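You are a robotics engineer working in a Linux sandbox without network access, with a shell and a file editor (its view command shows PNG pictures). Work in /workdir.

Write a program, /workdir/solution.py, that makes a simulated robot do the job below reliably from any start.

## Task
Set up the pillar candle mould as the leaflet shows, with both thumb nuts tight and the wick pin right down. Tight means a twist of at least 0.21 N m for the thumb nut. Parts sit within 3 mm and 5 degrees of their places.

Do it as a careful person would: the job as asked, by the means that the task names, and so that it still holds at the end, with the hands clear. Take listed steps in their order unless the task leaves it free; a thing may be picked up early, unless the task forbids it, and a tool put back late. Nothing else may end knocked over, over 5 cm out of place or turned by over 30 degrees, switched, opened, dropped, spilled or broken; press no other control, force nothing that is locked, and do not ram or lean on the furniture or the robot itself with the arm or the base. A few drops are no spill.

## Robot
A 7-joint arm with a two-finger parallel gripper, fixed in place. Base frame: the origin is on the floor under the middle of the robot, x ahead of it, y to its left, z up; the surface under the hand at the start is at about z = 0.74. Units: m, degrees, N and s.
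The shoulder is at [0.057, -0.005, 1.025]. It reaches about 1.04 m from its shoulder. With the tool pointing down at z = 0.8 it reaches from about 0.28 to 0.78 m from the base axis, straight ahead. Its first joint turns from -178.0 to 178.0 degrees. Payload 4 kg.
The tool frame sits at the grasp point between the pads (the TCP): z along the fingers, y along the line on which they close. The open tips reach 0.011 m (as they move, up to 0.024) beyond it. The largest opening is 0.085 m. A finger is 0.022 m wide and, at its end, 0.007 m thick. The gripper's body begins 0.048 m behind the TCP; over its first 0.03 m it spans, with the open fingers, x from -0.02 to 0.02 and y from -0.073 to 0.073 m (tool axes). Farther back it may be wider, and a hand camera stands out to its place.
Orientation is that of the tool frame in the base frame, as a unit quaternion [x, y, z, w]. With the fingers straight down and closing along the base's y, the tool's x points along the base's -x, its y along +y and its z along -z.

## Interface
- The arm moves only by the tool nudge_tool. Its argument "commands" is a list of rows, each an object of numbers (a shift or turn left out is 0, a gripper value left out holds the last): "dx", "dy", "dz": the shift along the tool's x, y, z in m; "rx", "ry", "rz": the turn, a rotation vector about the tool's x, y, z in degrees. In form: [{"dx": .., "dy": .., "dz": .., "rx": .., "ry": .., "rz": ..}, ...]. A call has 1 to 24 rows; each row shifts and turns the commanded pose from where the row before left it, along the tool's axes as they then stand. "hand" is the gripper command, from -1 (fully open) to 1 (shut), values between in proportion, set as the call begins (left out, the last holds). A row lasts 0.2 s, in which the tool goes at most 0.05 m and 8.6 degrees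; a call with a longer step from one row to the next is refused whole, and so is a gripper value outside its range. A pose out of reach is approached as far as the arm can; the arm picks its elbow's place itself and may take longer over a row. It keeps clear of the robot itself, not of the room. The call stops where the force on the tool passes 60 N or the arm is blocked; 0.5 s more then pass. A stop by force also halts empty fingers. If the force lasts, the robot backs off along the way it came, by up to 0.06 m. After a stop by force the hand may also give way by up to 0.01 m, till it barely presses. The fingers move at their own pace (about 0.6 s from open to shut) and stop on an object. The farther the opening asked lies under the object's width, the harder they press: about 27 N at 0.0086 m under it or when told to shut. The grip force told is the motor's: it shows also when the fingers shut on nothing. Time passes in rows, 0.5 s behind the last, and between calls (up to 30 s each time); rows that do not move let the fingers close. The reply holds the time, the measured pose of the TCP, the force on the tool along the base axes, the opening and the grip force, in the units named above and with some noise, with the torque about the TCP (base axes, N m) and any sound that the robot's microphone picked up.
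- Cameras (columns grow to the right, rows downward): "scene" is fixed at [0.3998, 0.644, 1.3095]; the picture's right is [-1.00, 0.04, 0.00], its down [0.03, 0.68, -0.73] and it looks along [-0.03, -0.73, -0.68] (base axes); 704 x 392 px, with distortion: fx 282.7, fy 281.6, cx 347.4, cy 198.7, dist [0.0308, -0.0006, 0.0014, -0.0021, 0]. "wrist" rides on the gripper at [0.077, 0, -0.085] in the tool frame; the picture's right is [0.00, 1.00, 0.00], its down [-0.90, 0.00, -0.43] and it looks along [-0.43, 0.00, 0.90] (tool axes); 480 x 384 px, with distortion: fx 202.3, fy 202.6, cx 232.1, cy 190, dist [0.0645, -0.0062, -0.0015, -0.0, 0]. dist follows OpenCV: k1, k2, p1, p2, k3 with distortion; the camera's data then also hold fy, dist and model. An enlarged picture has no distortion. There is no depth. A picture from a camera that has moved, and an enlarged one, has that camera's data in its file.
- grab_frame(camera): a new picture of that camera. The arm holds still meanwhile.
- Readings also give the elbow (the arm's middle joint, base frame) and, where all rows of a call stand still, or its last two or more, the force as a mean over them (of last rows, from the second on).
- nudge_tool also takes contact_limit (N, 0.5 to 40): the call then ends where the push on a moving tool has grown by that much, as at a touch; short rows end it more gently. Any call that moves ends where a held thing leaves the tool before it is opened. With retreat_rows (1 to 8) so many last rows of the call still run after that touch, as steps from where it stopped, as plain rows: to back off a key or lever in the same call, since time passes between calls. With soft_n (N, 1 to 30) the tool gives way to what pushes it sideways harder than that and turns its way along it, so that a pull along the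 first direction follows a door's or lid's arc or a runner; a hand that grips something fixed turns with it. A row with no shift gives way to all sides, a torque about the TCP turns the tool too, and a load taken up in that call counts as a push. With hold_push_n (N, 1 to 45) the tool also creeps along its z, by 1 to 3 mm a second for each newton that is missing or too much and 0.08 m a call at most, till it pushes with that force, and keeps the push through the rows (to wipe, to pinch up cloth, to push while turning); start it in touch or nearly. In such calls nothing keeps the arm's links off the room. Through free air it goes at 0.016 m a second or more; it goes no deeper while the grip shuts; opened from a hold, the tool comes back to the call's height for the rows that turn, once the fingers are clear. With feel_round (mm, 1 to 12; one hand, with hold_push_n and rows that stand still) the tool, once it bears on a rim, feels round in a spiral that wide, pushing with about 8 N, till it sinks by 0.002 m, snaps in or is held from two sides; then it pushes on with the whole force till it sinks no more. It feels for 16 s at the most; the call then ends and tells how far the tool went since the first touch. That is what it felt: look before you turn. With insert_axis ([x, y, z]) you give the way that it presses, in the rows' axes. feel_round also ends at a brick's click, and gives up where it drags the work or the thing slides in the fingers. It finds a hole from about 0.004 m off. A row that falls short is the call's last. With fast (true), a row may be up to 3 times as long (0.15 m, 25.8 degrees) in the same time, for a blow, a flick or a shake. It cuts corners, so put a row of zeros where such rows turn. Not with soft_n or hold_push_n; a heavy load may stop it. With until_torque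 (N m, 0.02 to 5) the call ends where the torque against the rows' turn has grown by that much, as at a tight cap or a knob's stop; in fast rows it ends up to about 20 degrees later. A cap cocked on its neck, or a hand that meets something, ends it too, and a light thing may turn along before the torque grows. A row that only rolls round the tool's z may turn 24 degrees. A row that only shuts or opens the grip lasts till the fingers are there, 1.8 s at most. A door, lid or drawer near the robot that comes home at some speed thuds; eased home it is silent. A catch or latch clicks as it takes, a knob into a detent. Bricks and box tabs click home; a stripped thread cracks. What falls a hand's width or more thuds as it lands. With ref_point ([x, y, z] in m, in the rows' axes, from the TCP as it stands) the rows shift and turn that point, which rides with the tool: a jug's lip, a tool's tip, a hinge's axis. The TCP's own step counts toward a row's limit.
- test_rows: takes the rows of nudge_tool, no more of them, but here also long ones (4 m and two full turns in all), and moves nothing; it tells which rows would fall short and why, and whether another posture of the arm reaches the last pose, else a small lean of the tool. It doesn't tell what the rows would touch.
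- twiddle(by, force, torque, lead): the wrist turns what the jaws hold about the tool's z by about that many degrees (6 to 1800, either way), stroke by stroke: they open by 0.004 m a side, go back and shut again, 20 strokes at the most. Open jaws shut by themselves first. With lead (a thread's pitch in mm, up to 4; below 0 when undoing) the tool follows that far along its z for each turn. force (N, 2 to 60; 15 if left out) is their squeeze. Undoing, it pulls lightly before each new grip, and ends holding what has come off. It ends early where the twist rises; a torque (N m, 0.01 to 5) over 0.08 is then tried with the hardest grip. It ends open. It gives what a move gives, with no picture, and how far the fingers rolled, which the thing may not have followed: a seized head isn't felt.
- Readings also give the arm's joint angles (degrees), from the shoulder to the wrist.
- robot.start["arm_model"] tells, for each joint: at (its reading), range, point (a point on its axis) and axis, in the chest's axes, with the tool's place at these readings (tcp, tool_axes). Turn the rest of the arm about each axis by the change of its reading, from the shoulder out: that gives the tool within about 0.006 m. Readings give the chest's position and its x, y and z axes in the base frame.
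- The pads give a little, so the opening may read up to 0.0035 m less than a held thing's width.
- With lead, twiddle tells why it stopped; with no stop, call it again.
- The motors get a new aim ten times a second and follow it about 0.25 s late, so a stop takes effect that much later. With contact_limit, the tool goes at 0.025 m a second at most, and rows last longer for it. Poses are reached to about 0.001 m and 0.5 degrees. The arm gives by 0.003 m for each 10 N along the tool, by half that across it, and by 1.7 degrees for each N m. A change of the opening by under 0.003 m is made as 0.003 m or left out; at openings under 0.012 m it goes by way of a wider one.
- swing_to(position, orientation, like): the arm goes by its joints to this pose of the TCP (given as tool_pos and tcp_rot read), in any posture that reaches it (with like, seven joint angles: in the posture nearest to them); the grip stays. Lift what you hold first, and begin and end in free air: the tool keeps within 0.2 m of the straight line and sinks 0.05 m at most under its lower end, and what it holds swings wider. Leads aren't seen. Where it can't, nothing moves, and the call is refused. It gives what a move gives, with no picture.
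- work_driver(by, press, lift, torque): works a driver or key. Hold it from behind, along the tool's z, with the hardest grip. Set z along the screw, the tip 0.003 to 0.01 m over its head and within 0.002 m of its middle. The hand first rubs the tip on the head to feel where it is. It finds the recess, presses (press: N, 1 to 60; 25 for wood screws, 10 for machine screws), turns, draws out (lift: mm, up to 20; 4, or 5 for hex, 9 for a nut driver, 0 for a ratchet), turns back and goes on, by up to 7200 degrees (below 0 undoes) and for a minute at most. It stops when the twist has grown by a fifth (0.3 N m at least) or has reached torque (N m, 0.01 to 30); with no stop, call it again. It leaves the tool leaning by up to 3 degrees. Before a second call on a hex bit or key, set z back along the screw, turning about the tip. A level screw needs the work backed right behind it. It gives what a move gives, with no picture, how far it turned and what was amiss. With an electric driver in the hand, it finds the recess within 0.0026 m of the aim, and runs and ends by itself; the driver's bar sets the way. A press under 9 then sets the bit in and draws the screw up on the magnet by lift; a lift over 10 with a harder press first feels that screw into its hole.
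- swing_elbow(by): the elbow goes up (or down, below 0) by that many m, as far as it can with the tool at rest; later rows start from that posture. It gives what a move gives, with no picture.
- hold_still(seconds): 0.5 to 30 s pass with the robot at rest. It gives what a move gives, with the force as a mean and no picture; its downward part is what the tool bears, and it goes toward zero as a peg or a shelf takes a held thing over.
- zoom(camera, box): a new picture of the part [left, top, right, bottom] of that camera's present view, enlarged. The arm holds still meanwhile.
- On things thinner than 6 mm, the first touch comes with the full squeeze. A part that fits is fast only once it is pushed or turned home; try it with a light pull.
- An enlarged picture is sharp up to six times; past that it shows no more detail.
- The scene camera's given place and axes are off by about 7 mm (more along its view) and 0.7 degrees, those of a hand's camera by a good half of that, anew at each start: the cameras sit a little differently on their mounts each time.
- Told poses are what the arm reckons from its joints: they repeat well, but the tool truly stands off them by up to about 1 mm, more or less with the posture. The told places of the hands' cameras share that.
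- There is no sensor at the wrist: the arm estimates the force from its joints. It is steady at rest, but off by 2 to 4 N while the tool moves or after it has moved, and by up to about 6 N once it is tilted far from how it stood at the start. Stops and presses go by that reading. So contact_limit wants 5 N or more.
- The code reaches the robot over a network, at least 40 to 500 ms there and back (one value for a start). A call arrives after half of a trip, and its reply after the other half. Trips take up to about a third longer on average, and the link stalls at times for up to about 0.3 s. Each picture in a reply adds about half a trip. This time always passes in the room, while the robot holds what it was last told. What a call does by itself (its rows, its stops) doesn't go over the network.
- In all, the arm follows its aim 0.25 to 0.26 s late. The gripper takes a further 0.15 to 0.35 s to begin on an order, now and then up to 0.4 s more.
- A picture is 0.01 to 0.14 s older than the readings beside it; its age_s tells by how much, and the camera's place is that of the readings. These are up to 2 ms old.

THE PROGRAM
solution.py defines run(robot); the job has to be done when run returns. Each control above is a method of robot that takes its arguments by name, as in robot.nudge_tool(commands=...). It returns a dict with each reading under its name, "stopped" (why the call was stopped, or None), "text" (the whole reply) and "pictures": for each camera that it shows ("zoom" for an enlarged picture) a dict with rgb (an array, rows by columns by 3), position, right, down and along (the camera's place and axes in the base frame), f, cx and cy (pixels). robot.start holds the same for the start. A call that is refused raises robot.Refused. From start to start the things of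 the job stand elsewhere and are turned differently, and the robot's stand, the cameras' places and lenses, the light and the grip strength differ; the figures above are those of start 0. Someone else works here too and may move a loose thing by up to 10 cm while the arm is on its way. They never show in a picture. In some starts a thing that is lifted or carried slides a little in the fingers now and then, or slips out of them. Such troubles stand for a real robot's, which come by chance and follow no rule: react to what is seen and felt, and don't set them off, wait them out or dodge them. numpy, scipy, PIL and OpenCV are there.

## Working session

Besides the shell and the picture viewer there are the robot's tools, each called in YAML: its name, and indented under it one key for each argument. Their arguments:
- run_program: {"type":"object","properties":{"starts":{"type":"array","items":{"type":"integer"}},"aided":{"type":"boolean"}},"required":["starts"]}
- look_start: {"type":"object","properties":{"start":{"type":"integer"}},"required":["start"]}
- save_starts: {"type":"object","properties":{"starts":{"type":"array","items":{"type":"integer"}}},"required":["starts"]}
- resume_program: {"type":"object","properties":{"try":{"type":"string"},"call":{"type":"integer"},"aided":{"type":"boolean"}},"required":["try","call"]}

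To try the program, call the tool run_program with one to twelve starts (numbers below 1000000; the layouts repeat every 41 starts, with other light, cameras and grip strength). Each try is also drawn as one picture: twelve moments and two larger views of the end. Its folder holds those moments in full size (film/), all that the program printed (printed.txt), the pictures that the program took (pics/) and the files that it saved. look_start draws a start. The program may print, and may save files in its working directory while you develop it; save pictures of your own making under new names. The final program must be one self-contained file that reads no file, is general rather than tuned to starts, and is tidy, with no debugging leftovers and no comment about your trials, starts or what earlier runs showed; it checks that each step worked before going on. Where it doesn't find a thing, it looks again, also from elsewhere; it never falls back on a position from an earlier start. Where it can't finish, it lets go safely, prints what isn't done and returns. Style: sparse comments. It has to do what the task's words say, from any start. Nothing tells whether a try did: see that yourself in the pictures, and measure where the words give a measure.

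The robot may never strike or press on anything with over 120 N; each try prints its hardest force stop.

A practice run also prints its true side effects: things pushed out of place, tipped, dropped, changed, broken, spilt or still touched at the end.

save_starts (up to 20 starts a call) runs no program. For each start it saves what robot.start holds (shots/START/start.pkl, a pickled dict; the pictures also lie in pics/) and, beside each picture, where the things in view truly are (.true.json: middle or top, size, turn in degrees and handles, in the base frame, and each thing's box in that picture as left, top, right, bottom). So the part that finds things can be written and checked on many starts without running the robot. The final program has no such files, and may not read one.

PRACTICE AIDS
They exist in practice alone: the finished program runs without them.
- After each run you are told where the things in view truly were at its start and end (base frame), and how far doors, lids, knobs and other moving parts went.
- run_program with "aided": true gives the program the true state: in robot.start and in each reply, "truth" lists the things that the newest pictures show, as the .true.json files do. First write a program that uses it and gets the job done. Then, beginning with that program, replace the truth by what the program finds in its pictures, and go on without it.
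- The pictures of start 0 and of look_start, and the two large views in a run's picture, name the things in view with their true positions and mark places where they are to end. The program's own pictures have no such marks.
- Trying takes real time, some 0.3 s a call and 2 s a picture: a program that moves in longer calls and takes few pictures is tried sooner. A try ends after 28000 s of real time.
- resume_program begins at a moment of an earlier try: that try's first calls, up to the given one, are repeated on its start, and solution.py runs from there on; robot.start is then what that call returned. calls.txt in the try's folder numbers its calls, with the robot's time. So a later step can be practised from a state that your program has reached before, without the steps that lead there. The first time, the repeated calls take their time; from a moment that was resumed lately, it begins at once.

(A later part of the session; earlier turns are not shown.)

```bash
cd /workdir && cat src/50_plan.py src/55_bench.py
```

```text
CARRY = TABLE + 0.158
NEAREST, REACH = 0.29, 0.727


class Grasp:
    """The tool's pose in the axes of a part that rests so; the lowest corner of the fingertips is at the height of spot."""

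    def __init__(self, spot, yaw, tilt, width, play, depth, cost=0.0, rest=np.eye(4)):
        self.width, self.open = width, min(width + play, FULL_OPENING)
        self.cost, self.up = cost + abs(tilt) / 8, rest[2, :3]
        slant = np.radians(abs(tilt))
        lift = depth * np.cos(slant) + 0.011 * np.sin(slant)
        self.tool = (inv(rest) @ shift(*spot) @ shift(z=lift) @ turn('z', yaw) @ turn('x', 180) @ turn('y', tilt)
                     @ shift(z=depth - tip_reach(width)))


def grasps(shape):
    tilts = (0, -10, 10, -20, 20, -30, 30, -40, 40)
    if shape is HALF:
        return [Grasp((0.0258 * np.cos(np.radians(a)), 0.0258 * np.sin(np.radians(a)), 0.058), a + side, tilt, 0.005, 0.017, 0.01,
                      abs(abs(a) - 45) / 10) for a in (-65, -55, -45, -35, -15, 15, 35, 45, 55, 65) for side in (-90, 90) for tilt in tilts]
    if shape is CLIP:
        return [Grasp((0, y, z), side, tilt, 0.018, 0.014, depth, cost) for side in (-90, 90) for tilt in tilts + (-5, 5, -15, 15)
                for y, z, depth, cost in ((0.003, 0.044, 0.008, 0), (0.0075, 0.048, 0.005, 4))]
    if shape is BRIDGE:
        return ([Grasp((0, 0, 0.0025), 0, tilt, 0.022, 0.014, 0.004) for tilt in tilts[:5]]
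                + [Grasp((0, 0, 0.0128), yaw, tilt, 0.016, 0.014, 0.004, 4) for yaw in range(0, 180, 30) for tilt in tilts[:5]])
    if shape is FOOT:
        return [Grasp((0, 0, 0.0178), yaw, tilt, 0.065, 0.014, 0.004) for yaw in (-50, -35, -20, 20, 35, 50) for tilt in tilts[:7]]
    low, width, depth = {PLUG: (0.012, 0.048, 0.004), COLLAR: (0.0085, 0.057, 0.006), NUT: (0.005, 0.029, 0.006),
                         PIN: (0.111, 0.018, 0.008)}[shape]
    return [Grasp((0, 0, low), 0, tilt, width, 0.014, depth) for tilt in tilts]


def fallen_grasps(shape):
    usual = [side * tilt for side in (-1, 1) for tilt in (5, 18, 30, 38, 45, 52, 60)]
    return [Grasp(spot, yaw + 90 - 90 * side, side * tilt, width, 0.014, 0.005 if lean(rest) > 45 else 0.0068, 4 * index, rest)
            for rest, grips in shape.rests for index, (spot, width, yaw, tilts) in enumerate(grips)
            for side in (-1, 1) for tilt in tilts or usual]


def twins(shape, pose):
    """The poses in which a part looks and fits the same."""
    return [pose @ turn('z', a) for a in np.arange(0, 360, shape.period or (180 if lean(pose) > 45 else 15))]


def doubles(shape, pose):
    """The poses, at the same place and height, that can be taken for this one from afar."""
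    poses = [pose @ shift(*shape.middle()) @ R @ shift(*-shape.middle()) for R in shape.doubles]
    return [raised(T, lowest(shape, pose) - lowest(shape, T)) for T in poses]


def overbend(tool):
    """How far the wrist would be bent too far; a rolled hand draws the elbow aside, which bends it more."""
    return norm(bend(tool)) + abs(roll(tool)) / 16 - 112


def pulled_in(tool):
    """The pose moved towards or from the robot and straightened, if need be, till the arm reaches it."""
    arm = wrist(tool) - SHOULDER
    allowed = np.sqrt(np.maximum(np.square([NEAREST, REACH]) - arm[2] ** 2, 0.01))
    tool = shift(*(arm[:2] * (np.clip(norm(arm[:2]), *allowed) / norm(arm[:2]) - 1))) @ tool
    excess = overbend(tool)
    if excess > 0:
        tool[:3, :3] = Rotation.from_rotvec(-0.7 * excess * bend(tool) / norm(bend(tool)), degrees=True).as_matrix() @ tool[:3, :3]
    return tool


def climb(tool, bottom):
    """Poses up from the tool's, till a point now at height bottom clears everything on the table."""
    rise = max(CARRY - bottom, 0.01)
    return [pulled_in(raised(tool, h)) for h in np.linspace(0, rise, int(rise / 0.02) + 2)[1:]]


def lowest(shape, pose):
    return apply(pose, shape.skin())[:, 2].min()


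def gap(solids, cloud):
    """The least distance between posed shapes and a cloud of points."""
    least = 0.05
    for shape, pose in solids:
        local = apply(inv(pose), cloud)
        extent = shape.skin()
        local = local[((local > extent.min(0) - 0.02) & (local < extent.max(0) + 0.02)).all(1)]
        least = min(least, shape.distance(local).min(initial=1))
    return least


def posture_cost(tool, spare=1):
    """What a pose costs the arm; spare scales the reserve that is kept from the arm's limits."""
    if (not NEAREST + 0.01 * spare < stretch(tool) < REACH - 0.005 * spare or abs(roll(tool)) > 155 - 5 * spare
            or overbend(tool) > -2 * spare or norm(wrist(tool)[:2] - SHOULDER[:2]) < 0.2 or tool[2, 2] > -0.45):
        return np.inf
    return (100 * max(0.0, stretch(tool) - 0.68, (0.35 - stretch(tool)) / 3) + max(0.0, abs(roll(tool)) - 100) / 25
            + max(0.0, lean(tool) - 45) / 5)


def access_cost(shape, pose, grasp, cloud, lift, spare=1):
    """What it costs to come from above to a part with this grasp and to leave again; inf if that can't be done.

    The part has to go straight up by lift before it is free; with a lift of 0 it is left where it is.
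    """
    tool = pose @ grasp.tool
    cost = max(posture_cost(tool, spare), posture_cost(raised(tool, lift), spare))
    if not np.isfinite(cost):
        return cost
    hands = [draw_hand(opening) for opening in (grasp.width, grasp.open)]
    if min(lowest(part, tool) for part in hands + [FITTINGS]) < TABLE + 0.0015 * spare:
        return np.inf
    near = cloud[norm(cloud[:, :2] - (tool[:2, 3] + wrist(tool)[:2]) / 2) < 0.25]
    way = climb(tool, lowest(shape, pose) if lift else lowest(hands[1], tool))
    room = min(gap([(hands[0], tool)], near), *(gap([(hands[1], T), (FITTINGS, T)], near) for T in [tool] + way))
    swept = gap([(shape, T @ inv(grasp.tool)) for T in way if lift and apart(T, tool) + angle_between(T, tool) * MM > MM], cloud)
    if room < 0.0015 * spare or swept < 0.003 * spare:
        return np.inf
    return cost + max(0.0, 0.008 - room) * 600


def best_access(shape, poses, grasp, cloud, lift, limit=np.inf, spare=1):
    """The cheapest of the poses to take or leave a part in with this grasp, as (cost, pose)."""
    best = limit, None
    for bound, pose in sorted(((posture_cost(T @ grasp.tool, spare), T) for T in poses), key=lambda entry: entry[0]):
        if bound >= best[0]:
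            break
        cost = access_cost(shape, pose, grasp, cloud, lift, spare)
        if cost < best[0]:
            best = cost, pose
    return best


def plan_touch(shape, pose, choices, cloud):
    """The best of the grasps for a part that stays in its place, made out for that very pose."""
    best = np.inf, None
    for grasp in sorted(choices, key=lambda g: g.cost):
        cost, twin = best_access(shape, twins(shape, pose), grasp, cloud, 0, best[0] - grasp.cost, 0.5)
        if twin is not None:
            grasp.tool = inv(pose) @ twin @ grasp.tool
            best = cost + grasp.cost, grasp
    if best[1] is None:
        raise Trouble(f'the hand cannot get at the {shape.name}')
    return best[1]


def plan_transfer(shape, start, goals, cloud, lifts, shunned):
    """The best grasp to bring a part to one of the goals, with the twins of start and goal that it is meant for."""
    best = np.inf, None
    for grasp in sorted(grasps(shape) if standing(start) else fallen_grasps(shape), key=lambda g: g.cost):
        sources = [T for T in twins(shape, start) if T[2, :3] @ grasp.up > 0.7
                   and not any(apart(T @ grasp.tool, S) < 0.008 and angle_between(T @ grasp.tool, S) < 20 for S in shunned)]
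        taking, source = best_access(shape, sources, grasp, cloud, lifts[0], best[0] - grasp.cost)
        if source is not None:
            leaving, goal = best_access(shape, goals, grasp, cloud, lifts[1], best[0] - grasp.cost - taking)
            if goal is not None:
                best = grasp.cost + taking + leaving, (grasp, source, goal)
    note('plan', shape.name, best[0])  #DEV
    return best[1]
class Setback(Exception):
    """A step went wrong and can be tried again."""


class Trouble(Exception):
    """The job cannot go on."""


class Thing:
    """A part. Its seat is where it is fitted, in the foot's axes; a lost part keeps its last known pose."""

    def __init__(self, shape):
        self.shape, self.pose, self.seat, self.failed_grips = shape, None, None, []
        self.lost, self.fallen, self.finished, self.moves = True, False, False, 0

    def skin(self):
        return apply(self.pose, self.shape.skin())


class Bench:
    """What is known of the things on the table."""

    def __init__(self):
        self.things = [Thing(shape) for shape in (FOOT, PLUG, COLLAR, NUT, NUT, BLOCK, PIN, CLIP, CLIP, BRIDGE, HALF, HALF)]
        self.foot = self.things[0]
        self.leaflet = Thing(LEAFLET)
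        self.ground = None

    def known(self, without=None):
        return [t for t in self.things if t is not without and not t.lost and (t.seat is None or not self.foot.lost)]

    def fitted(self, shape=None):
        return [t for t in self.things if t.seat is not None and shape in (None, t.shape)]

    def loose(self, shape):
        return [t for t in self.things if t.seat is None and t.shape is shape]

    def around(self, thing):
        return [(t.shape, t.pose) for t in self.known(thing) if apart(t.pose, thing.pose) < 0.2]

    def neighbours(self, thing):
        """The things that stand close enough to be in the hand's way, the closest first."""
        tree = cKDTree(thing.skin()[:, :2])
        gaps = {t: tree.query(t.skin()[:, :2])[0].min() for t in self.known(thing)}
        return sorted((t for t in gaps if gaps[t] < (0.04 if t.skin()[:, 2].max() < TABLE + 0.03 else 0.1)), key=gaps.get)

    def cloud(self, without):
        return np.vstack([t.skin() if t.seat is None else apply(self.foot.pose @ t.seat, t.shape.skin())
                          for t in self.known(without) + [self.leaflet]])

    def put(self, thing, pose):
        """Notes where a thing is; what is fitted to the foot goes with it."""
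        if thing is self.foot and thing.pose is not None:
            pose = min(twins(FOOT, pose), key=lambda T: angle_between(T, thing.pose))
            for part in self.fitted():
                part.pose = pose @ inv(thing.pose) @ part.pose
        thing.pose, thing.lost = raised(pose, max(0.0, TABLE - lowest(thing.shape, pose))), False

    def taken(self, shape, pose):
        """Whether known things fill much of the room that a part would have at this pose."""
        skin = apply(pose, shape.skin())
        inside = np.zeros(len(skin), bool)
        for thing in self.known():
            if norm(thing.skin().mean(0) - skin.mean(0)) < 0.012:
                return True
            if thing.shape in (FOOT, PIN):
                inside |= thing.shape.distance(apply(inv(thing.pose), skin)) < -MM
            else:
                planes = ConvexHull(thing.skin()).equations
                inside |= (skin @ planes[:, :3].T + planes[:, 3]).max(1) < -MM
        return inside.mean() > 0.22

    def free_spots(self, thing):
        """Clear places, among the places where parts have lain, that the arm reaches well; the best first."""
        hull = cv2.convexHull(self.ground)
        xs, ys = (np.arange(a, b, 0.02) for a, b in zip(self.ground.min(0), self.ground.max(0)))
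        grid = np.array([p for p in itertools.product(xs, ys) if cv2.pointPolygonTest(hull, tuple(map(float, p)), True) > 0])
        room = cKDTree(self.cloud(thing)[:, :2]).query(grid)[0]
        merit = np.minimum(room, 0.1) - 0.3 * np.maximum(abs(norm(grid - SHOULDER[:2]) - 0.5) - 0.06, 0)
        spots = []
        for _ in range(3):
            spots.append(grid[merit.argmax()])
            merit[norm(grid - spots[-1]) < 0.06] = -np.inf
        return spots
```

```bash
cd /workdir && cat src/58_arm.py src/60_eyes.py
```

```text
class Arm:
    """Moves the tool to absolute poses, and keeps the newest readings and what the hand holds.

    The robot takes steps from its commanded pose and does not tell it, so aim keeps an estimate of that pose.
    """

    def __init__(self, robot):
        self.robot = robot
        self.held = self.grasp = None
        self.read(robot.start)
        self.aim, self.samples = self.pose.copy(), 1

    def read(self, reply):
        self.pose = shift(*reply['tool_pos'])
        self.pose[:3, :3] = Rotation.from_quat(reply['tcp_rot']).as_matrix()
        self.opening = reply['gripper_width']
        self.force = np.array(reply['force'])  #DEV
        self.joints = reply['joint angles']
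        if self.held:
            self.held.pose = self.pose @ inv(self.grasp.tool)
        return reply

    def send(self, name, **options):
        try:
            return self.read(getattr(self.robot, name)(**options))
        except self.robot.Refused as reason:
            self.aim, self.samples = self.pose.copy(), 1
            raise Setback(f'the robot refused a move: {reason}') from None

    def call(self, name, **options):
        """Runs a control after which the commanded pose is not known."""
        reply = self.send(name, **options)
        self.aim, self.samples = self.pose.copy(), 1
        return reply

    def side(self):
        return 1 if self.joints[6] > 0 else -1

    def path(self, start, goal, step, swing=8.4):
        """Poses along a straight line, rolling the way round that the last joint allows."""
        first = roll(start)
        if abs(first) > 120 and first * self.joints[6] < 0:
            first -= 360 * np.sign(first)
        spin = roll(goal) - first + azimuth(wrist(goal)) - azimuth(wrist(start))
        if angle_between(start, goal) < 30 and abs(spin) > 180:
            spin = wrap(spin)
        rest = Rotation.from_matrix((turn('z', spin) @ start)[:3, :3].T @ goal[:3, :3]).as_rotvec()
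        way = goal[:3, 3] - start[:3, 3]
        count = int(max(1, np.ceil(norm(way) / step), np.ceil((abs(spin) + np.degrees(norm(rest))) / swing)))
        poses = []
        for part in np.arange(1, count + 1) / count:
            T = turn('z', spin * part) @ start @ twists(np.r_[0, 0, 0, rest * part])[0]
            T[:3, 3] = start[:3, 3] + way * part
            poses.append(T)
        return poses

    def row(self, goal):
        """The step from the aim to a pose, rounded as the robot rounds it."""
        step = untwist(inv(self.aim) @ goal)
        step, spin = step[:3].round(4), np.degrees(step[3:]).round(2)
        self.aim = self.aim @ twists(np.r_[step, np.radians(spin)])[0]
        return dict(zip(('dx', 'dy', 'dz', 'rx', 'ry', 'rz'), np.r_[step, spin].tolist()))

    def follow(self, poses, **options):
        """Runs through the poses; returns why it stopped, or None."""
        for first in range(0, len(poses), 24):
            rows = [self.row(T) for T in poses[first:first + 24]]
            reply = self.send('nudge_tool', commands=rows, **options)
            miss, stopped = untwist(inv(self.aim) @ self.pose), reply['stopped']
            if not stopped and (OUT_OF_REACH in reply['text'] or not options and (norm(miss[:3]) > 0.008 or norm(miss[3:]) > 0.05)):
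                stopped = OUT_OF_REACH
            if stopped or 'hold_push_n' in options:
                self.aim, self.samples = self.pose.copy(), 1
            elif not options and first + 24 >= len(poses):
                self.samples = min(self.samples + 1, 6)
                self.aim = self.aim @ twists(miss / self.samples)[0]
            if 'left the tool' in (stopped or ''):
                self.send('hold_still', seconds=0.6)
            self.check_hold()
            if stopped:
                note('stopped', stopped[:60], self.force)  #DEV
                if not options and 'force' in stopped:
                    raise Setback('the arm ran into something')
                return stopped
        return None

    def check_hold(self):
        if self.held and self.opening < self.grasp.width / 2:
            self.held.lost, name, self.held = True, self.held.shape.name, None
            raise Setback(f'the {name} slipped out of the fingers')

    def move(self, *goals, step=0.048, **options):
        poses = []
        for goal in goals:
            poses += self.path(poses[-1] if poses else self.aim, goal, step)
        return self.follow(poses, **options)

    def bottom(self, tool):
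        """The lowest point of the hand and its load with the tool at this pose."""
        load = [lowest(self.held.shape, tool @ inv(self.grasp.tool))] if self.held else []
        return min([lowest(draw_hand(self.opening), tool), lowest(FITTINGS, tool)] + load)

    def aloft(self, tool):
        return raised(tool, max(0.0, CARRY - self.bottom(tool)))

    def ascent(self, tool):
        bottom = self.bottom(tool)
        return climb(tool, bottom) if bottom < CARRY - 0.004 else []

    def route(self, goal):
        up, down = [self.aim] + self.ascent(self.aim), self.ascent(goal)[::-1] + [goal]
        corners = up + [self.aloft(T) for T in self.path(up[-1], down[0], 0.04, 7.5)[:-1]] + down
        return [pulled_in(T) for T in corners[1:]]

    def travel(self, goal):
        """Goes to a pose by way of a height that clears everything on the table."""
        flipped = self.joints[5] < 0 and abs(self.joints[4]) > 90
        stopped = OUT_OF_REACH if flipped else self.move(*self.route(goal))
        if stopped == OUT_OF_REACH:
            self.rise(0.06)
            way = turn('z', azimuth(wrist(goal)))
            self.unfold(hand_down(apply(way, np.array([0.5, 0, TABLE + 0.33])), heading(way) + np.clip(roll(goal), -120, 120)))
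            stopped = self.move(*self.route(goal))
        if stopped:
            raise Setback(f'the arm was stopped on its way: {stopped}')

    def rise(self, beyond=0.0):
        self.move(*self.ascent(self.aim), step=0.021)
        if beyond:
            self.move(pulled_in(raised(self.aim, beyond)))

    def grip(self, opening):
        self.send('nudge_tool', commands=[{}], hand=float(np.clip(1 - 2 * opening / FULL_OPENING, -1, 1)))

    def release(self):
        self.held = None
        self.grip(self.grasp.open)

    def swing(self, goal, posture):
        self.call('swing_to', position=goal[:3, 3].tolist(), like=[float(q) for q in posture],
                  orientation=Rotation.from_matrix(goal[:3, :3]).as_quat().tolist())
        self.check_hold()

    def unfold(self, goal):
        """Swings to a pose with the elbow on top; a wrist that is bent the wrong way is first turned over, high up."""
        posture = np.array([azimuth(wrist(goal)), 20, 0, 80, 0, 80, roll(goal)])
        stages = np.clip(self.joints[4:], -170, 170), (0, -20, roll(goal)), (0, 20, roll(goal))
        for stage in stages if self.joints[5] < 0 else ():
            stage = np.r_[posture[0], 10, 0, 70, stage]
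            for joints in np.linspace(self.joints, stage, int(abs(stage - self.joints).max() / 48) + 2)[1:]:
                self.swing(tool_at(joints), joints)
        self.swing(goal, posture)


AREA, WIDE_AREA = ((0.2, -0.42), (0.98, 0.62)), ((0.2, -0.72), (0.98, 0.72))
IN_BLOCK = shift(z=0.0062)
MATCH = 0.52
IN_VIEW = 50


class Eyes:
    """Finds and measures things with the wrist camera."""

    def __init__(self, robot, arm, bench):
        self.robot, self.arm, self.bench = robot, arm, bench
        self.lens = robot.start['pictures']['wrist']
        u, _, vt = np.linalg.svd(np.array([self.lens[axis] for axis in ('right', 'down', 'along')]).T)
        self.camera = inv(arm.pose) @ np.vstack([np.c_[u @ vt, self.lens['position']], [0, 0, 0, 1]])

    def zoom(self, box):
        picture = self.robot.zoom(camera='wrist', box=[int(round(v)) for v in box])['pictures']['zoom']
        return View(picture, self.arm.pose, self.arm.opening, self.camera)

    def look(self, points, margin=0.005):
        """An enlarged picture of the points."""
        d = apply(inv(self.arm.pose @ self.camera), points)
        d[:, 2] = np.maximum(d[:, 2], 0.02)
        x = d[:, :2] / d[:, 2:]
        x = x * (1 + self.lens['dist'][0] * np.minimum((x * x).sum(1, keepdims=True), 3))
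        size = np.array(self.lens['rgb'].shape[1::-1])
        pixels = np.clip(x * self.lens['f'] + [self.lens['cx'], self.lens['cy']], 0, size)
        extent = np.ptp(pixels, axis=0) + 2 * margin * self.lens['f'] / np.median(d[:, 2])
        half = size * np.clip((extent / size).max(), 1 / 6, 0.9) / 2
        middle = np.clip((pixels.min(0) + pixels.max(0)) / 2, half, size - half)
        return self.zoom(np.r_[middle - half, middle + half])

    def fit(self, thing, span, views):
        pivot, level = level_frame(thing.shape, thing.pose), not span[2]
        if thing.shape is HALF and lean(thing.pose) > 45:
            span = (*span[:2], 1, 14, 0, span[5])
        if not thing.shape.period and lean(thing.pose) < 5:
            span = (*span[:5], 0)
        if thing.shape is PIN and standing(thing.pose):
            span, pivot = (*span[:3], 3, 3, 0), thing.pose @ shift(z=0.12)
        fit = Fit(thing.shape, thing.pose, views, span, self.bench.around(thing), pivot)
        show(fit, 'see')  #DEV
        raised_span, leaning_span = (*span[:2], 2, *span[3:]), (*span[:2], 4, 12, 12, span[5])
        for freer_span, limit in ((raised_span, MATCH + 0.1 + 0.12 * thing.fallen), (leaning_span, MATCH * thing.fallen)):
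            if fit.quality < limit and level:
                freer = Fit(thing.shape, thing.pose, views, freer_span, self.bench.around(thing), pivot)
                show(freer, 'freer')  #DEV
                fit = freer if freer.rated(fit) > fit.quality + 0.1 else fit
        return fit

    def fit_held(self, span, views):
        """Fits the held part about the pads; the axes are those of the tool without its tilt."""
        arm, thing = self.arm, self.arm.held
        tilt = np.degrees(np.arctan2(arm.pose[2, 0], -arm.pose[2, 2]))
        pivot = arm.pose @ shift(z=tip_reach(arm.opening) - 0.008) @ turn('y', -tilt)
        dent = max(0.0, 1 - (arm.opening + MM) / arm.grasp.width) if thing.shape is PLUG else 0.0
        squash = np.diag([1 + dent / 4, 1 - dent, 1, 1])
        fit = Fit(thing.shape, thing.pose @ squash, views, span, self.bench.around(thing), pivot)
        show(fit, 'held')  #DEV
        fit.pose = fit.pose @ inv(squash)
        return fit

    def sight(self, thing, tool):
        """How many of a thing's edge points the camera would see with the tool at this pose."""
        view = View(self.lens, tool, self.arm.opening, self.camera)
        return len(visible_edges(thing.shape, thing.pose, view, self.bench.around(thing))[0])

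    def face(self, thing):
        """Goes to where the camera sees most of a thing."""
        tools = [self.vantage(thing.skin().mean(0), side, 0.18, back) for side in range(-135, 136, 45) for back in (0, 0.05)]
        self.arm.travel(max(tools, key=lambda T: np.log(self.sight(thing, T) + 1) - abs(roll(T) - roll(self.arm.pose)) / 900))

    def other_way_round(self, thing, views):
        """Takes a pose that is easily mistaken for a loose thing's own if it fits clearly better, and tells."""
        shape, others = thing.shape, self.bench.around(thing)
        own, *rivals = (Fit(shape, T, views, (6, 6, 1, 0, 0, 6), others, level_frame(shape, T))
                        for T in [thing.pose] + doubles(shape, thing.pose))
        rival = max(rivals, key=lambda fit: fit.rated(own))
        show(own, 'own'), show(rival, 'rival')  #DEV
        better = rival.rated(own) > max(own.quality, MATCH) + 0.08
        if better:
            self.bench.put(thing, rival.pose)
        return better

    def measure(self, thing, span, earlier=()):
        """Takes a thing's pose from a new picture, or finds that it is no longer there or lies another way round."""
        shape, views = thing.shape, [self.look(thing.skin(), (span[0] + 2) * MM)]
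        fit = self.fit(thing, span, views)
        doubtful = thing.seat is None and shape.doubles and fit.quality < (0.75 if earlier else MATCH)
        if doubtful and self.other_way_round(thing, views + list(earlier)):
            raise Setback(f'the {shape.name} lies another way round')
        if fit.quality < MATCH:
            thing.lost = True
            raise Setback(f'the {shape.name} is not where it was')
        self.bench.put(thing, fit.pose)
        return views

    def glance(self, thing, span, earlier=()):
        """Measures a thing if it is in view."""
        return self.measure(thing, span, earlier) if self.sight(thing, self.arm.pose) >= IN_VIEW else []

    def inspect(self, thing, span):
        """Measures a thing, from elsewhere if it is not in view."""
        if self.sight(thing, self.arm.pose) < IN_VIEW:
            self.face(thing)
        self.measure(thing, span)

    def vantage(self, point, side, height, back=0.0):
        """A tool pose from which the camera looks down at a point, leaning outwards if that is far."""
        for slant in range(0, 50, 5):
            tool = self.arm.aloft(shift(*point[:2], TABLE) @ turn('z', azimuth(point)) @ turn('y', -slant) @ turn('z', side)
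                                  @ shift(back - 0.06, 0, height) @ turn('x', 180))
            if stretch(tool) < REACH - 0.01:
                break
        return pulled_in(tool)

    def wide_views(self):
        return [self.zoom((0, 10, 256, 215)), self.zoom((224, 10, 480, 215))]

    def sweep(self, radius, side, first=-30, last=54):
        views = []
        for angle in np.arange(first, last + 1, 14.0)[::side] - 6 * side:
            spot = SHOULDER[:2] + radius * np.array([np.cos(np.radians(angle)), np.sin(np.radians(angle))])
            self.arm.travel(pulled_in(self.arm.aloft(hand_down((*spot, TABLE + 0.28), angle + 90 * side))))
            views += self.wide_views()
        return views

    def circle(self, point):
        views = []
        for side in self.arm.side() * np.array([100, 0, -100]):
            self.arm.travel(self.vantage(point, side, 0.26, 0.03))
            views += self.wide_views()
        return views

    def guesses(self, shape, plan, fallen):
        """Likely poses of a part, as (score, pose); a part that may have fallen can lie any way, also on the foot."""
        rests = [np.eye(4)] * (shape is not PIN) + [rest for rest, _ in shape.rests if fallen]
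        poses = [entry for rest in rests for entry in plan.candidates(shape, rest)]
        foot, block = self.bench.foot, self.bench.loose(BLOCK)[0]
        if fallen and not foot.lost:
            poses += [(score, T) for rest in rests for score, T in plan.candidates(shape, rest, FOOT.levels[0])
                      if apart(T, foot.pose) < 0.11]
        poses = [(score, T) for score, T in poses if score > 0.1 and not self.bench.taken(shape, T)]
        return poses + [(1, block.pose @ IN_BLOCK)] if shape is PIN and not block.lost else poses

    def match(self, shape, guess, plan, span, pivot=None):
        views = [v for v in plan.views if v.shows(v.project(apply(guess, shape.skin())), -10).mean() > 0.2]
        others = [(t.shape, t.pose) for t in self.bench.known() if apart(t.pose, guess) < 0.2]
        fit = Fit(shape, guess, views, span, others, level_frame(shape, guess) if pivot is None else pivot)
        unscreened = sum(len(visible_edges(shape, fit.pose, view)[0]) for view in views)
        fit.quality *= min(1.0, fit.count / max(0.45 * unscreened, 100))
        if shape is NUT and lean(guess) > 45:
            # On its side a nut has few edges to show, so its colour counts too.
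            fit.quality *= min(1.12, 3 * fit.tint())
        note('match', shape.name, fit.quality, fit.count, fit.pose)  #DEV
        return fit

    def match_level(self, shape, guess, plan):
        if lean(guess) > 45:
            spans = {HALF: (5, 5, 1, 12, 0, 10), BRIDGE: (14, 30, 0, 0, 0, 5)}
            return self.match(shape, guess, plan, spans.get(shape, (5, 5, 1, 0, 0, 10)))
        if shape is PIN:
            return self.match(shape, guess, plan, (1, 1, 0, 3, 3, 0), guess)
        return self.match(shape, guess, plan, (5, 5, 0, 0, 0, 10 if shape.period else 0))

    def match_leaning(self, shape, guess, plan):
        """The best fit of a part that may lean on something, any way round a level guess."""
        frame = level_frame(shape, guess)
        starts = [frame @ turn('z', a) @ turn('x', 25) @ turn('z', -a) @ inv(frame) @ guess for a in range(0, 360, 60)]
        fits = [self.match(shape, raised(T, lowest(shape, guess) - lowest(shape, T)), plan, (8, 8, 5, 14, 14, 14))
                for T in starts + [guess]]
        return self.match(shape, max(fits, key=lambda fit: fit.quality).pose, plan, (3, 3, 3, 8, 8, 8))

    def recognise(self, thing, plan, fallen):
        """Takes the best match for a lost thing in a plan of the table, if there is one."""
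        shape = thing.shape
        matches = [(score, self.match_level(shape, guess, plan)) for score, guess in self.guesses(shape, plan, fallen)]
        if not matches:
            return
        score, found = max(matches, key=lambda m: np.sqrt(m[0]) * (m[1].quality - 0.45) * m[1].count * (m[1].quality > MATCH)
                           + m[0] * 1e-3)
        if fallen:
            rivals = [self.match_level(shape, T, plan) for T in doubles(shape, found.pose)]
            found = max([found] + rivals, key=lambda fit, own=found: fit.rated(own))
        if fallen and shape.rests and not (shape is PIN and standing(found.pose)):
            leaning = self.match_leaning(shape, found.pose, plan)
            if leaning.quality > max(found.quality, MATCH) + 0.05 and abs(lean(leaning.pose) - lean(found.pose)) > 6:
                found = leaning
        if found.quality > MATCH + 0.06 * fallen:
            show(found, 'found')  #DEV
            thing.seat, thing.fallen, thing.finished = None, fallen, False
            self.bench.put(thing, found.pose if thing.pose is None or lean(found.pose) < 45 else
                           min(found.pose, found.pose @ shape.flip, key=lambda T: apart(T, thing.pose)))

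    def recognise_all(self, views, area, fallen):
        plan = Plan(views, *area)
        for thing in self.bench.things:
            if thing.lost:
                self.recognise(thing, plan, fallen)
                plan.layers.clear()
        return not any(thing.lost for thing in self.bench.things)

    def calibrate(self):
        """Finds how the camera really sits on the hand from pictures of the open fingertips; tells if it could."""
        arm, points = self.arm, FINGERTIPS.points
        arm.grip(FULL_OPENING)
        views = [self.look(apply(arm.pose, points[side * points[:, 1] > 0]), 0.009) for side in (-1, 1)]
        for view in views:
            view.hand = FINGERTIPS
        seen = arm.pose
        for span in ((12, 12, 14, 0, 0, 0), (3, 3, 3, 2, 2, 2), (1, 1, 1, 1, 1, 1)):
            fit = Fit(FINGERTIPS, seen, views, span)
            seen = fit.pose
        note('calibration', fit.quality, inv(arm.pose) @ seen)  #DEV
        if fit.quality > 0.7:
            self.camera = inv(seen) @ arm.pose @ self.camera
        return fit.quality > 0.7

    def survey(self):
        side, calibrated = self.arm.side(), False
        for radius in (0.58, 0.45, 0.66):
            self.arm.unfold(hand_down((0.5, 0.1 - 0.35 * side, TABLE + 0.28), 60 * side))
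            calibrated = calibrated or self.calibrate()
            views = self.sweep(radius, side)
            if calibrated and self.recognise_all(views, AREA, False):
                self.bench.leaflet.pose = Plan(views, *AREA).leaflet()
                self.bench.ground = np.float32([t.pose[:2, 3] for t in self.bench.things])
                return
            side = -side
        raise Trouble('not found: ' + ', '.join(t.shape.name for t in self.bench.things if t.lost))

    def confirm(self, thing, least=MATCH + 0.08, views=None):
        """Looks whether a thing is at its noted place, and tells."""
        if views is None:
            self.face(thing)
            views = [self.look(thing.skin(), 0.008)]
        fit = self.fit(thing, (6, 6, 0, 0, 0, 6), views)
        if fit.quality > least:
            self.bench.put(thing, fit.pose)
        else:
            thing.lost = True
        return not thing.lost

    def search(self, views, area):
        """Looks for the lost things in the views and checks each find from close by; tells if all are found."""
        lost = [t for t in self.bench.things if t.lost]
        self.recognise_all(views, area, True)
        return all([not t.lost and self.confirm(t, MATCH - 0.04) for t in lost])

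    def find_lost(self):
        """Looks for what is lost: at its last place, round that, then all over the table."""
        thing = next(t for t in self.bench.things if t.lost)
        if self.confirm(thing):
            return
        if thing.shape is PIN:
            self.confirm(self.bench.loose(BLOCK)[0])
        point = thing.skin().mean(0)
        views = self.circle(point)
        if thing.seat is not None and self.confirm(thing, views=views):
            return
        if self.search(views, (point[:2] - 0.22, point[:2] + 0.22)):
            return
        for radius in (0.58, 0.43, 0.66):
            if self.search(self.sweep(radius, self.arm.side(), -58, 54), WIDE_AREA):
                return
        raise Trouble('not found: ' + ', '.join(t.shape.name for t in self.bench.things if t.lost))
```

```bash
cd /workdir && cat src/10_geom.py src/20_parts.py
```

```text
"""Assembles the pillar candle mould: plug, halves, clips, collar, bridge, thumb nuts, wick pin.

Parts are found by fitting their edges to pictures of the wrist camera. Poses are 4x4 matrices in the base
frame; lengths are in m and angles in degrees, except in the part drawings, which are in mm.
"""
import copy
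import functools
import itertools

import cv2
import numpy as np
from scipy.ndimage import gaussian_filter1d
from scipy.spatial import ConvexHull, cKDTree
from scipy.spatial.transform import Rotation

MM = 0.001
TABLE = 0.74
SHOULDER = np.array([0.06, 0.0, 1.025])
UPPER_ARM, FOREARM, WRIST_TO_TCP = 0.4208, 0.3143, 0.309
FULL_OPENING = 0.085
OUT_OF_REACH = 'out of reach'


def shift(x=0.0, y=0.0, z=0.0):
    T = np.eye(4)
    T[:3, 3] = x, y, z
    return T


def turn(axis, angle):
    T = np.eye(4)
    T[:3, :3] = Rotation.from_euler(axis, angle, degrees=True).as_matrix()
    return T


def twists(deltas):
    """Poses from rows of (shift, rotation vector in radians)."""
    deltas = np.atleast_2d(deltas)
    T = np.tile(np.eye(4), (len(deltas), 1, 1))
    T[:, :3, :3] = Rotation.from_rotvec(deltas[:, 3:]).as_matrix()
    T[:, :3, 3] = deltas[:, :3]
    return T


def untwist(T):
    return np.r_[T[:3, 3], Rotation.from_matrix(T[:3, :3]).as_rotvec()]


def inv(T):
    return np.linalg.inv(T)


def apply(T, points):
    return points @ T[:3, :3].T + T[:3, 3]


def norm(v):
    return np.linalg.norm(v, axis=-1)


def wrap(angle):
    return (angle + 180) % 360 - 180


def heading(T):
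    return np.degrees(np.arctan2(T[1, 0], T[0, 0]))


def lean(T):
    return np.degrees(np.arccos(min(1.0, abs(T[2, 2]))))


def standing(T):
    return T[2, 2] > 0.75


def angle_between(A, B):
    return np.degrees(Rotation.from_matrix(A[:3, :3].T @ B[:3, :3]).magnitude())


def apart(A, B):
    return norm(A[:2, 3] - B[:2, 3])


def azimuth(point):
    return np.degrees(np.arctan2(point[1] - SHOULDER[1], point[0] - SHOULDER[0]))


def raised(T, by):
    return shift(z=by) @ T


def hand_down(point, yaw):
    """Tool pose with the fingers straight down and the camera's side towards yaw."""
    return shift(*point) @ turn('z', yaw) @ turn('x', 180)


def roll(tool):
    """How far the camera's side is turned from pointing away from the robot: about the last joint's angle."""
    upright = Rotation.align_vectors([[0, 0, -1]], [tool[:3, 2]])[0].apply(tool[:3, 0])
    return wrap(np.degrees(np.arctan2(upright[1], upright[0])) - azimuth(wrist(tool)))


def wrist(tool):
    return tool[:3, 3] - WRIST_TO_TCP * tool[:3, 2]


def stretch(tool):
    return norm(wrist(tool) - SHOULDER)


def bend(tool):
    """The turn from the forearm's direction to the tool's with the elbow on top, as a rotation vector in degrees."""
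    arm = wrist(tool) - SHOULDER
    length = norm(arm)
    drop = np.arccos(np.clip((length ** 2 + FOREARM ** 2 - UPPER_ARM ** 2) / (2 * length * FOREARM), -1, 1))
    pitch = np.arctan2(arm[2], norm(arm[:2])) - drop
    forearm = np.r_[np.cos(pitch) * arm[:2] / norm(arm[:2]), np.sin(pitch)]
    return Rotation.align_vectors([tool[:3, 2]], [forearm])[0].as_rotvec(degrees=True)


def tool_at(joints):
    """The tool's pose at these joint angles, roughly."""
    T = shift(*SHOULDER)
    for axis, angle, length in zip('zyzyzyz', joints * np.array([1, 1, -1, 1, -1, 1, -1]), (0, 0, UPPER_ARM, 0, FOREARM, 0, WRIST_TO_TCP)):
        T = T @ turn(axis, angle) @ shift(z=length)
    return T @ turn('z', 180)


def tip_reach(opening):
    """How far the fingertips stand beyond the TCP at an opening."""
    return np.sqrt(0.05715 ** 2 - (opening / 2 - 0.005) ** 2) - 0.0321


class Shape:
    """A drawing of a part: edges to look for, and solids that hide things or are in the way.

    It looks the same when turned by its period (0: by any angle) and, if its two ends are alike, after its flip.
    Its doubles are turns after which it looks similar from afar.
    """

    def __init__(self, name, spacing=1.5, colour=None, levels=(), period=360):
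        self.name, self.spacing, self.colour, self.period = name, spacing, colour, period
        self.levels = [z * MM for z in levels]
        self.points, self.tangents, self.face = (np.zeros((0, 3)) for _ in range(3))
        self.barrels, self.rims, self.boxes, self.tubes, self.rests = [], [], [], [], []
        self.flip, self.doubles = np.eye(4), []

    def add(self, points, tangents):
        self.points = np.vstack([self.points, points * MM])
        self.tangents = np.vstack([self.tangents, tangents])

    def spread(self, length):
        count = max(2, int(round(length / self.spacing)))
        return (np.arange(count) + 0.5) / count

    def line(self, a, b):
        a, b = np.array(a, float), np.array(b, float)
        parts = self.spread(norm(b - a))
        self.add(a + np.outer(parts, b - a), np.tile((b - a) / norm(b - a), (len(parts), 1)))

    def arc(self, radius, z, x=0, span=(0, 360)):
        first, last = np.radians(span)
        a = first + (last - first) * self.spread(max(radius, 5) * (last - first))
        self.add(np.c_[x + radius * np.cos(a), radius * np.sin(a), z + 0 * a], np.c_[-np.sin(a), np.cos(a), 0 * a])

    def barrel(self, radius, low, high, x=0, half=False):
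        """An upright cylinder whose outline is an edge."""
        self.barrels.append((radius * MM, (low + (high - low) * self.spread(high - low)) * MM, x * MM, half))

    def rim(self, radius, z, slopes):
        """A blunt round edge that shows only in outline; slopes are the elevations of its two faces' normals."""
        self.rims.append((radius * MM, z * MM, np.radians(slopes), 2 * np.pi * self.spread(2 * np.pi * radius)))

    def box(self, xs, ys, zs):
        limits = np.array([xs, ys, zs]) * MM
        self.boxes.append((limits.mean(1), abs(limits[:, 1] - limits[:, 0]) / 2))

    def tube(self, inner, outer, low, high, x=0, half=False):
        self.tubes.append((inner * MM, outer * MM, low * MM, high * MM, x * MM, half))

    def paint(self, points):
        self.face = np.vstack([self.face, np.array(points) * MM])

    def paint_ring(self, radius, z, span=(0, 360)):
        self.paint([(radius * np.cos(a), radius * np.sin(a), z) for a in np.radians(np.linspace(*span, 17)[1:])])

    def rest(self, pitch, spin, *grips):
        """A way to lie when fallen.

        A grip is a point's y and z, the fingertips' height, the width, the hand's heading and its tilts if not all will do.
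        """
        pose = turn('y', pitch) @ turn('z', spin)
        pose = shift(*-apply(pose, self.middle())[:2], -apply(pose, self.skin())[:, 2].min()) @ pose
        self.rests.append((pose, [((*apply(pose, np.array([0, y, z]) * MM)[:2], height * MM), width * MM, yaw, tilts)
                                  for y, z, height, width, yaw, *tilts in grips]))

    def middle(self):
        return (self.skin().min(0) + self.skin().max(0)) / 2

    def edges(self, eye):
        points, tangents = [self.points], [self.tangents]
        for radius, heights, x, half in self.barrels:
            away = np.hypot(eye[0] - x, eye[1])
            for side in (-1, 1) if away > 1.5 * radius else ():
                a = np.arctan2(eye[1], eye[0] - x) + side * np.arccos(radius / away)
                if not half or np.cos(a) > 0.15:
                    points.append(np.c_[0 * heights + x + radius * np.cos(a), 0 * heights + radius * np.sin(a), heights])
                    tangents.append(np.tile([0.0, 0, 1], (len(heights), 1)))
        for radius, z, slopes, a in self.rims:
            outward = eye[0] * np.cos(a) + eye[1] * np.sin(a) - radius
            a = a[np.not_equal(*(outward * np.cos(s) + (eye[2] - z) * np.sin(s) > 0 for s in slopes))]
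            points.append(np.c_[radius * np.cos(a), radius * np.sin(a), z + 0 * a])
            tangents.append(np.c_[-np.sin(a), np.cos(a), 0 * a])
        return np.vstack(points), np.vstack(tangents)

    def distance(self, P):
        """Signed distance from the solids."""
        def outside(*excess):
            return np.sqrt(sum(np.maximum(e, 0) ** 2 for e in excess)) + np.minimum(np.maximum.reduce(excess), 0)
        x, y, z = P[..., 0], P[..., 1], P[..., 2]
        nearest = np.full(x.shape, np.inf)
        for middle, half in self.boxes:
            nearest = np.minimum(nearest, outside(*(abs(c - m) - h for c, m, h in zip((x, y, z), middle, half))))
        for inner, outer, low, high, x0, half in self.tubes:
            r = np.hypot(x - x0, y)
            excess = [np.maximum(r - outer, inner - r if inner else -1), np.maximum(z - high, low - z)]
            nearest = np.minimum(nearest, outside(*excess, *([x0 - x] if half else [])))
        return nearest

    def skin(self):
        """Points spread over the solids' surfaces, for clearance checks."""
        if not hasattr(self, 'cloud'):
            def steps(low, high):
                return np.linspace(low, high, int((high - low) / 0.006) + 2)
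            cloud = []
            for middle, half in self.boxes:
                grid = np.array(list(itertools.product(*(steps(-h, h) for h in half))))
                cloud += list(middle + grid[(abs(grid) > half - 1e-6).any(1)])
            for inner, outer, low, high, x0, half in self.tubes:
                angles = steps(-np.pi * outer, np.pi * outer) / outer / (2 if half else 1)
                rings = [(outer, z) for z in steps(low, high)] + [(inner, low), (inner, high)]
                cloud += [(x0 + r * np.cos(a), r * np.sin(a), z) for r, z in rings for a in angles]
            self.cloud = np.array(cloud)
        return self.cloud


def draw_foot():
    s = Shape('foot', 2.0, colour=(-0.13, -0.02, 0.15), levels=(15.4, 26), period=180)
    for k in (-1, 1):
        s.line((k * 79.8, -45, 15.4), (k * 79.8, 45, 15.4))
        s.line((-70, k * 54.9, 15.4), (70, k * 54.9, 15.4))
        for radius in (30.1, 32.5):
            s.arc(radius, 26, span=(k * 90 + 11, k * 90 + 169))
        s.arc(3, 140, x=k * 60)
        s.barrel(3.95, 70, 136, x=k * 60)
        s.tube(0, 4, 16, 139, x=k * 60)
    s.box((-79.5, 79.5), (-54.5, 54.5), (0, 15.4))
    s.tube(29.5, 32.5, 16, 25.8)
    s.paint([(x, y, 15.4) for x in (-65, -45, 45, 65) for y in (-40, -20, 20, 40)])
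    return s


def draw_plug():
    s = Shape('plug', colour=(1.15, -0.1, 0.45), levels=(19.75, 22), period=0)
    s.arc(7.4, 22)
    s.rim(22.25, 22, (36, 90))
    s.rim(23.9, 19.75, (0, 36))
    s.rim(23.9, 0.8, (-90, 0))
    s.barrel(23.9, 3, 19)
    s.tube(0, 23.8, 0.8, 19.75)
    s.tube(0, 22.25, 0, 21.8)
    s.paint_ring(15, 22)
    s.rest(90, 0, (0, 15, 14, 48, 0))
    s.rest(180, 0, (0, 0, 3, 48, 0))
    return s


def draw_half():
    """The origin is on the mould's axis; the wall bulges towards x."""
    s = Shape('half', colour=(0, 0, 0.25), levels=(79.8,))
    for z in (0.2, 79.8):
        s.arc(27.45, z, span=(-82, 82))
        s.arc(25.2, z, span=(-88, 88))
    for k in (-1, 1):
        s.spacing = 1.0
        for z in (0.2, 79.8):
            s.line((0.25, k * 26, z), (0.25, k * 37.5, z))
            s.line((2.8, k * 28, z), (2.8, k * 37.5, z))
            for x in (1.2, 3.75):
                s.line((x, k * 39.1, z), (x, k * 40.9, z))
            s.line((1.3, k * 41, z), (3.6, k * 41, z))
        s.spacing = 2.5
        for x, y in ((0.25, 24.5), (0.25, 42.05), (5.1, 42.05), (5.1, 37.85)):
            s.line((x, k * y, 7), (x, k * y, 73))
        s.box((0.25, 2.8), (k * 26, k * 41), (0, 79.8))
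        s.box((0.25, 5.1), (k * 37.85, k * 42.05), (5, 75))
    s.tube(24.5, 27.6, 2, 78, half=True)
    s.tube(25.2, 27.45, 0, 79.8, half=True)
    s.barrel(27.6, 3, 77, half=True)
    s.paint_ring(26.3, 79.8, span=(-80, 80))
    s.rest(90, 0, (-33, 40, 18.5, 18.5, 0), (33, 40, 18.5, 18.5, 0))
    s.rest(90, 180, (0, 40, 6, 54, 0))
    s.flip, s.doubles = shift(z=0.08) @ turn('x', 180), [turn('z', 180)]
    return s


def draw_clip():
    """The slot opens towards -y."""
    s = Shape('clip', 1.0, colour=(0.7, -0.7, 0.4), levels=(59.7,))
    for z in (0.3, 59.7):
        s.line((-8.4, 6.2, z), (8.4, 6.2, z))
        s.line((-5.3, 2.7, z), (5.3, 2.7, z))
        for k in (-1, 1):
            s.line((k * 8.9, -5.7, z), (k * 8.9, 5.7, z))
            s.line((k * 8.4, -6.2, z), (k * 4.2, -6.2, z))
            s.line((k * 5.75, 2.3, z), (k * 5.75, -2.5, z))
            s.line((k * 3.75, -5.8, z), (k * 3.75, -3.2, z))
    s.spacing = 2.5
    s.box((-8.9, 8.9), (2.7, 6.2), (0.3, 59.7))
    for k in (-1, 1):
        for x, y in ((8.8, 6.1), (8.8, -6.1), (3.8, -6.1)):
            s.line((k * x, y, 2), (k * x, y, 58))
        s.box((k * 5.75, k * 8.9), (-6.2, 6.2), (0.3, 59.7))
        s.box((k * 3.75, k * 8.9), (-6.2, -2.9), (0.3, 59.7))
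        s.paint([(k * 7.3, y, 59.7) for y in (-4, -1, 2, 4.5)] + [(k * x, 4.5, 59.7) for x in (1.5, 4.5)])
    for spin in (0, 90, 180, 270):
        s.rest(90, spin, (0, 30, 2.2, 18 if spin % 180 else 12.5, 0), (0, 30, 2.2, 60, 90))
    s.flip, s.doubles = shift(z=0.06) @ turn('y', 180), [turn('z', a) for a in (90, 180, 270)]
    return s


def draw_collar():
    s = Shape('collar', colour=(0.2, -1.2, 0.55), levels=(20.6,), period=0)
    for radius, z in ((28.5, 20.6), (24.9, 20.6), (28.5, 6.8), (22.8, 0.2), (20.35, 0.2)):
        s.arc(radius, z)
    s.barrel(28.5, 8, 20)
    s.tube(24.9, 28.5, 6.8, 20.6)
    s.tube(20.4, 22.8, 0, 6.8)
    s.tube(22, 24.2, 3, 9)
    s.paint_ring(26.7, 20.6)
    s.rest(90, 0, (0, 15, 18.5, 57, 0))
    s.rest(180, 0, (0, 0, 1.7, 57, 0))
    s.doubles = [turn('x', 180)]
    return s


def draw_bridge():
    s = Shape('bridge', colour=(0, 0.02, 0.2), levels=(11.5, 22), period=180)
    s.arc(8, 21.8)
    s.arc(4.5, 21.8)
    for k in (-1, 1):
        s.arc(5.6, 11.7, x=k * 60)
        for z in (0.5, 11.5):
            s.line((k * 74.8, -7, z), (k * 74.8, 7, z))
            s.line((-70, k * 11, z), (70, k * 11, z))
        for y in (-7, 7):
            s.line((k * 74.8, y, 1), (k * 74.8, y, 11))
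        s.paint([(k * x, y, 11.5) for x in (18, 28, 38, 48) for y in (-5, 5)])
    s.box((-74.5, 74.5), (-11, 11), (0.5, 11.5))
    s.tube(0, 8, 11, 21.8)
    s.barrel(8, 13, 21)
    s.rest(90, 90, (0, 25.2, 1.8, 16, 0, -30), (0, 11, 5, 21.5, 90, -18, -5, 5, 18))
    s.rest(90, 0, (0, 13.7, 63, 22, 0, -52, -45, -38))
    s.rest(180, 0, (0, 0, 10, 22, 0))
    return s


def draw_nut():
    s = Shape('nut', 1.0, colour=(0.22, -0.95, 0.75), levels=(17,), period=0)
    s.arc(14.5, 17)
    s.arc(4.3, 17)
    s.tube(4.3, 14.5, 5, 17)
    s.tube(4.3, 9, 0, 5)
    s.arc(14.5, 5)
    s.arc(9, 0)
    s.arc(5.35, 0)
    s.barrel(14.5, 6, 16)
    s.barrel(9, 0.5, 4.5)
    s.paint_ring(9.5, 17)
    s.rest(90, 0, (0, 15, 4.5, 29, 0))
    s.rest(180, 0, (0, 0, 1.7, 29, 0))
    s.doubles = [turn('x', 180)]
    return s


def draw_pin():
    """The origin is at the tip."""
    s = Shape('pin', 1.0, colour=(0.38, -0.3, 0.25), levels=(126.3, 128.5), period=0)
    s.arc(7, 128.5)
    s.arc(9, 126.3)
    s.arc(9, 110.3)
    s.barrel(9, 112, 125)
    s.spacing = 2.0
    s.barrel(1.95, 3, 106)
    s.tube(0, 9, 110.3, 126.3)
    s.tube(0, 7, 108.5, 128.3)
    s.tube(0, 2, 0, 108.5)
    s.paint_ring(4, 128.5)
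    s.rest(86.4, 0, (0, 114, 2.2, 18, 0), (0, 85, 2.2, 4, 0))
    return s


def draw_block():
    s = Shape('block', 2.0, colour=(0.24, -0.35, 0.22), levels=(39.5,), period=90)
    for k in (-1, 1):
        s.line((k * 29.8, -25, 39.5), (k * 29.8, 25, 39.5))
        s.line((-25, k * 29.8, 39.5), (25, k * 29.8, 39.5))
    s.arc(3, 39.5)
    s.box((-29.5, 29.5), (-29.5, 29.5), (0, 39.5))
    s.paint_ring(18, 39.5)
    return s


def draw_leaflet():
    """The origin is in the middle of the lower edge."""
    s = Shape('leaflet')
    s.box((0, 2), (-220, 220), (0, 305))
    return s


def draw_hand(opening):
    return gripper_shape(round(opening, 3))


@functools.lru_cache(maxsize=None)
def gripper_shape(opening):
    """The gripper, in the tool's axes."""
    s = Shape('hand')
    gap, tip = opening / 2 / MM, tip_reach(opening) / MM
    for k in (-1, 1):
        s.box((-11, 11), (k * gap, k * (gap + 8)), (tip - 20, tip))
        s.box((-11, 11), (k * gap, k * (gap + 13)), (tip - 38, tip - 20))
        s.box((-14, 14), (k * gap, k * (gap + 27)), (tip - 55, tip - 38))
        s.box((-19.5, 19.5), (k * min(gap + 3, 12), k * (gap + 27)), (-48, tip - 47))
    s.box((-20, 20), (-73, 73), (-78, -48))
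    s.tube(0, 40, -125, -72)
    s.tube(0, 48, -320, -125)
    return s


def draw_fingertips():
    """The edges of the fully open fingertips that the wrist camera sees, in the tool's axes."""
    s = Shape('fingertips')
    for k in (-1, 1):
        s.spacing = 1.5
        for x, y in ((11, 44.29), (11, 49.35), (-11, 42.73)):
            s.line((x, k * y, -24.6), (x, k * y, 5.7))
        s.spacing = 0.4
        for x, inner, outer, z in ((11, 45, 48.6, -25.6), (10.7, 43.4, 48.6, 8.88), (-11, 43, 44.7, -25.6)):
            s.line((x, k * inner, z), (x, k * outer, z))
    return s


def draw_fittings():
    s = Shape('fittings')
    s.box((60, 105), (-17, 17), (-125, -76))
    s.box((35, 90), (-10, 10), (-130, -103))
    s.box((35, 92), (-47, 47), (-165, -126))
    s.box((-64, -35), (-22, 22), (-138, -88))
    return s


FOOT, PLUG, HALF, CLIP, COLLAR = draw_foot(), draw_plug(), draw_half(), draw_clip(), draw_collar()
BRIDGE, NUT, PIN, BLOCK = draw_bridge(), draw_nut(), draw_pin(), draw_block()
LEAFLET, FINGERTIPS, FITTINGS = draw_leaflet(), draw_fingertips(), draw_fittings()
```

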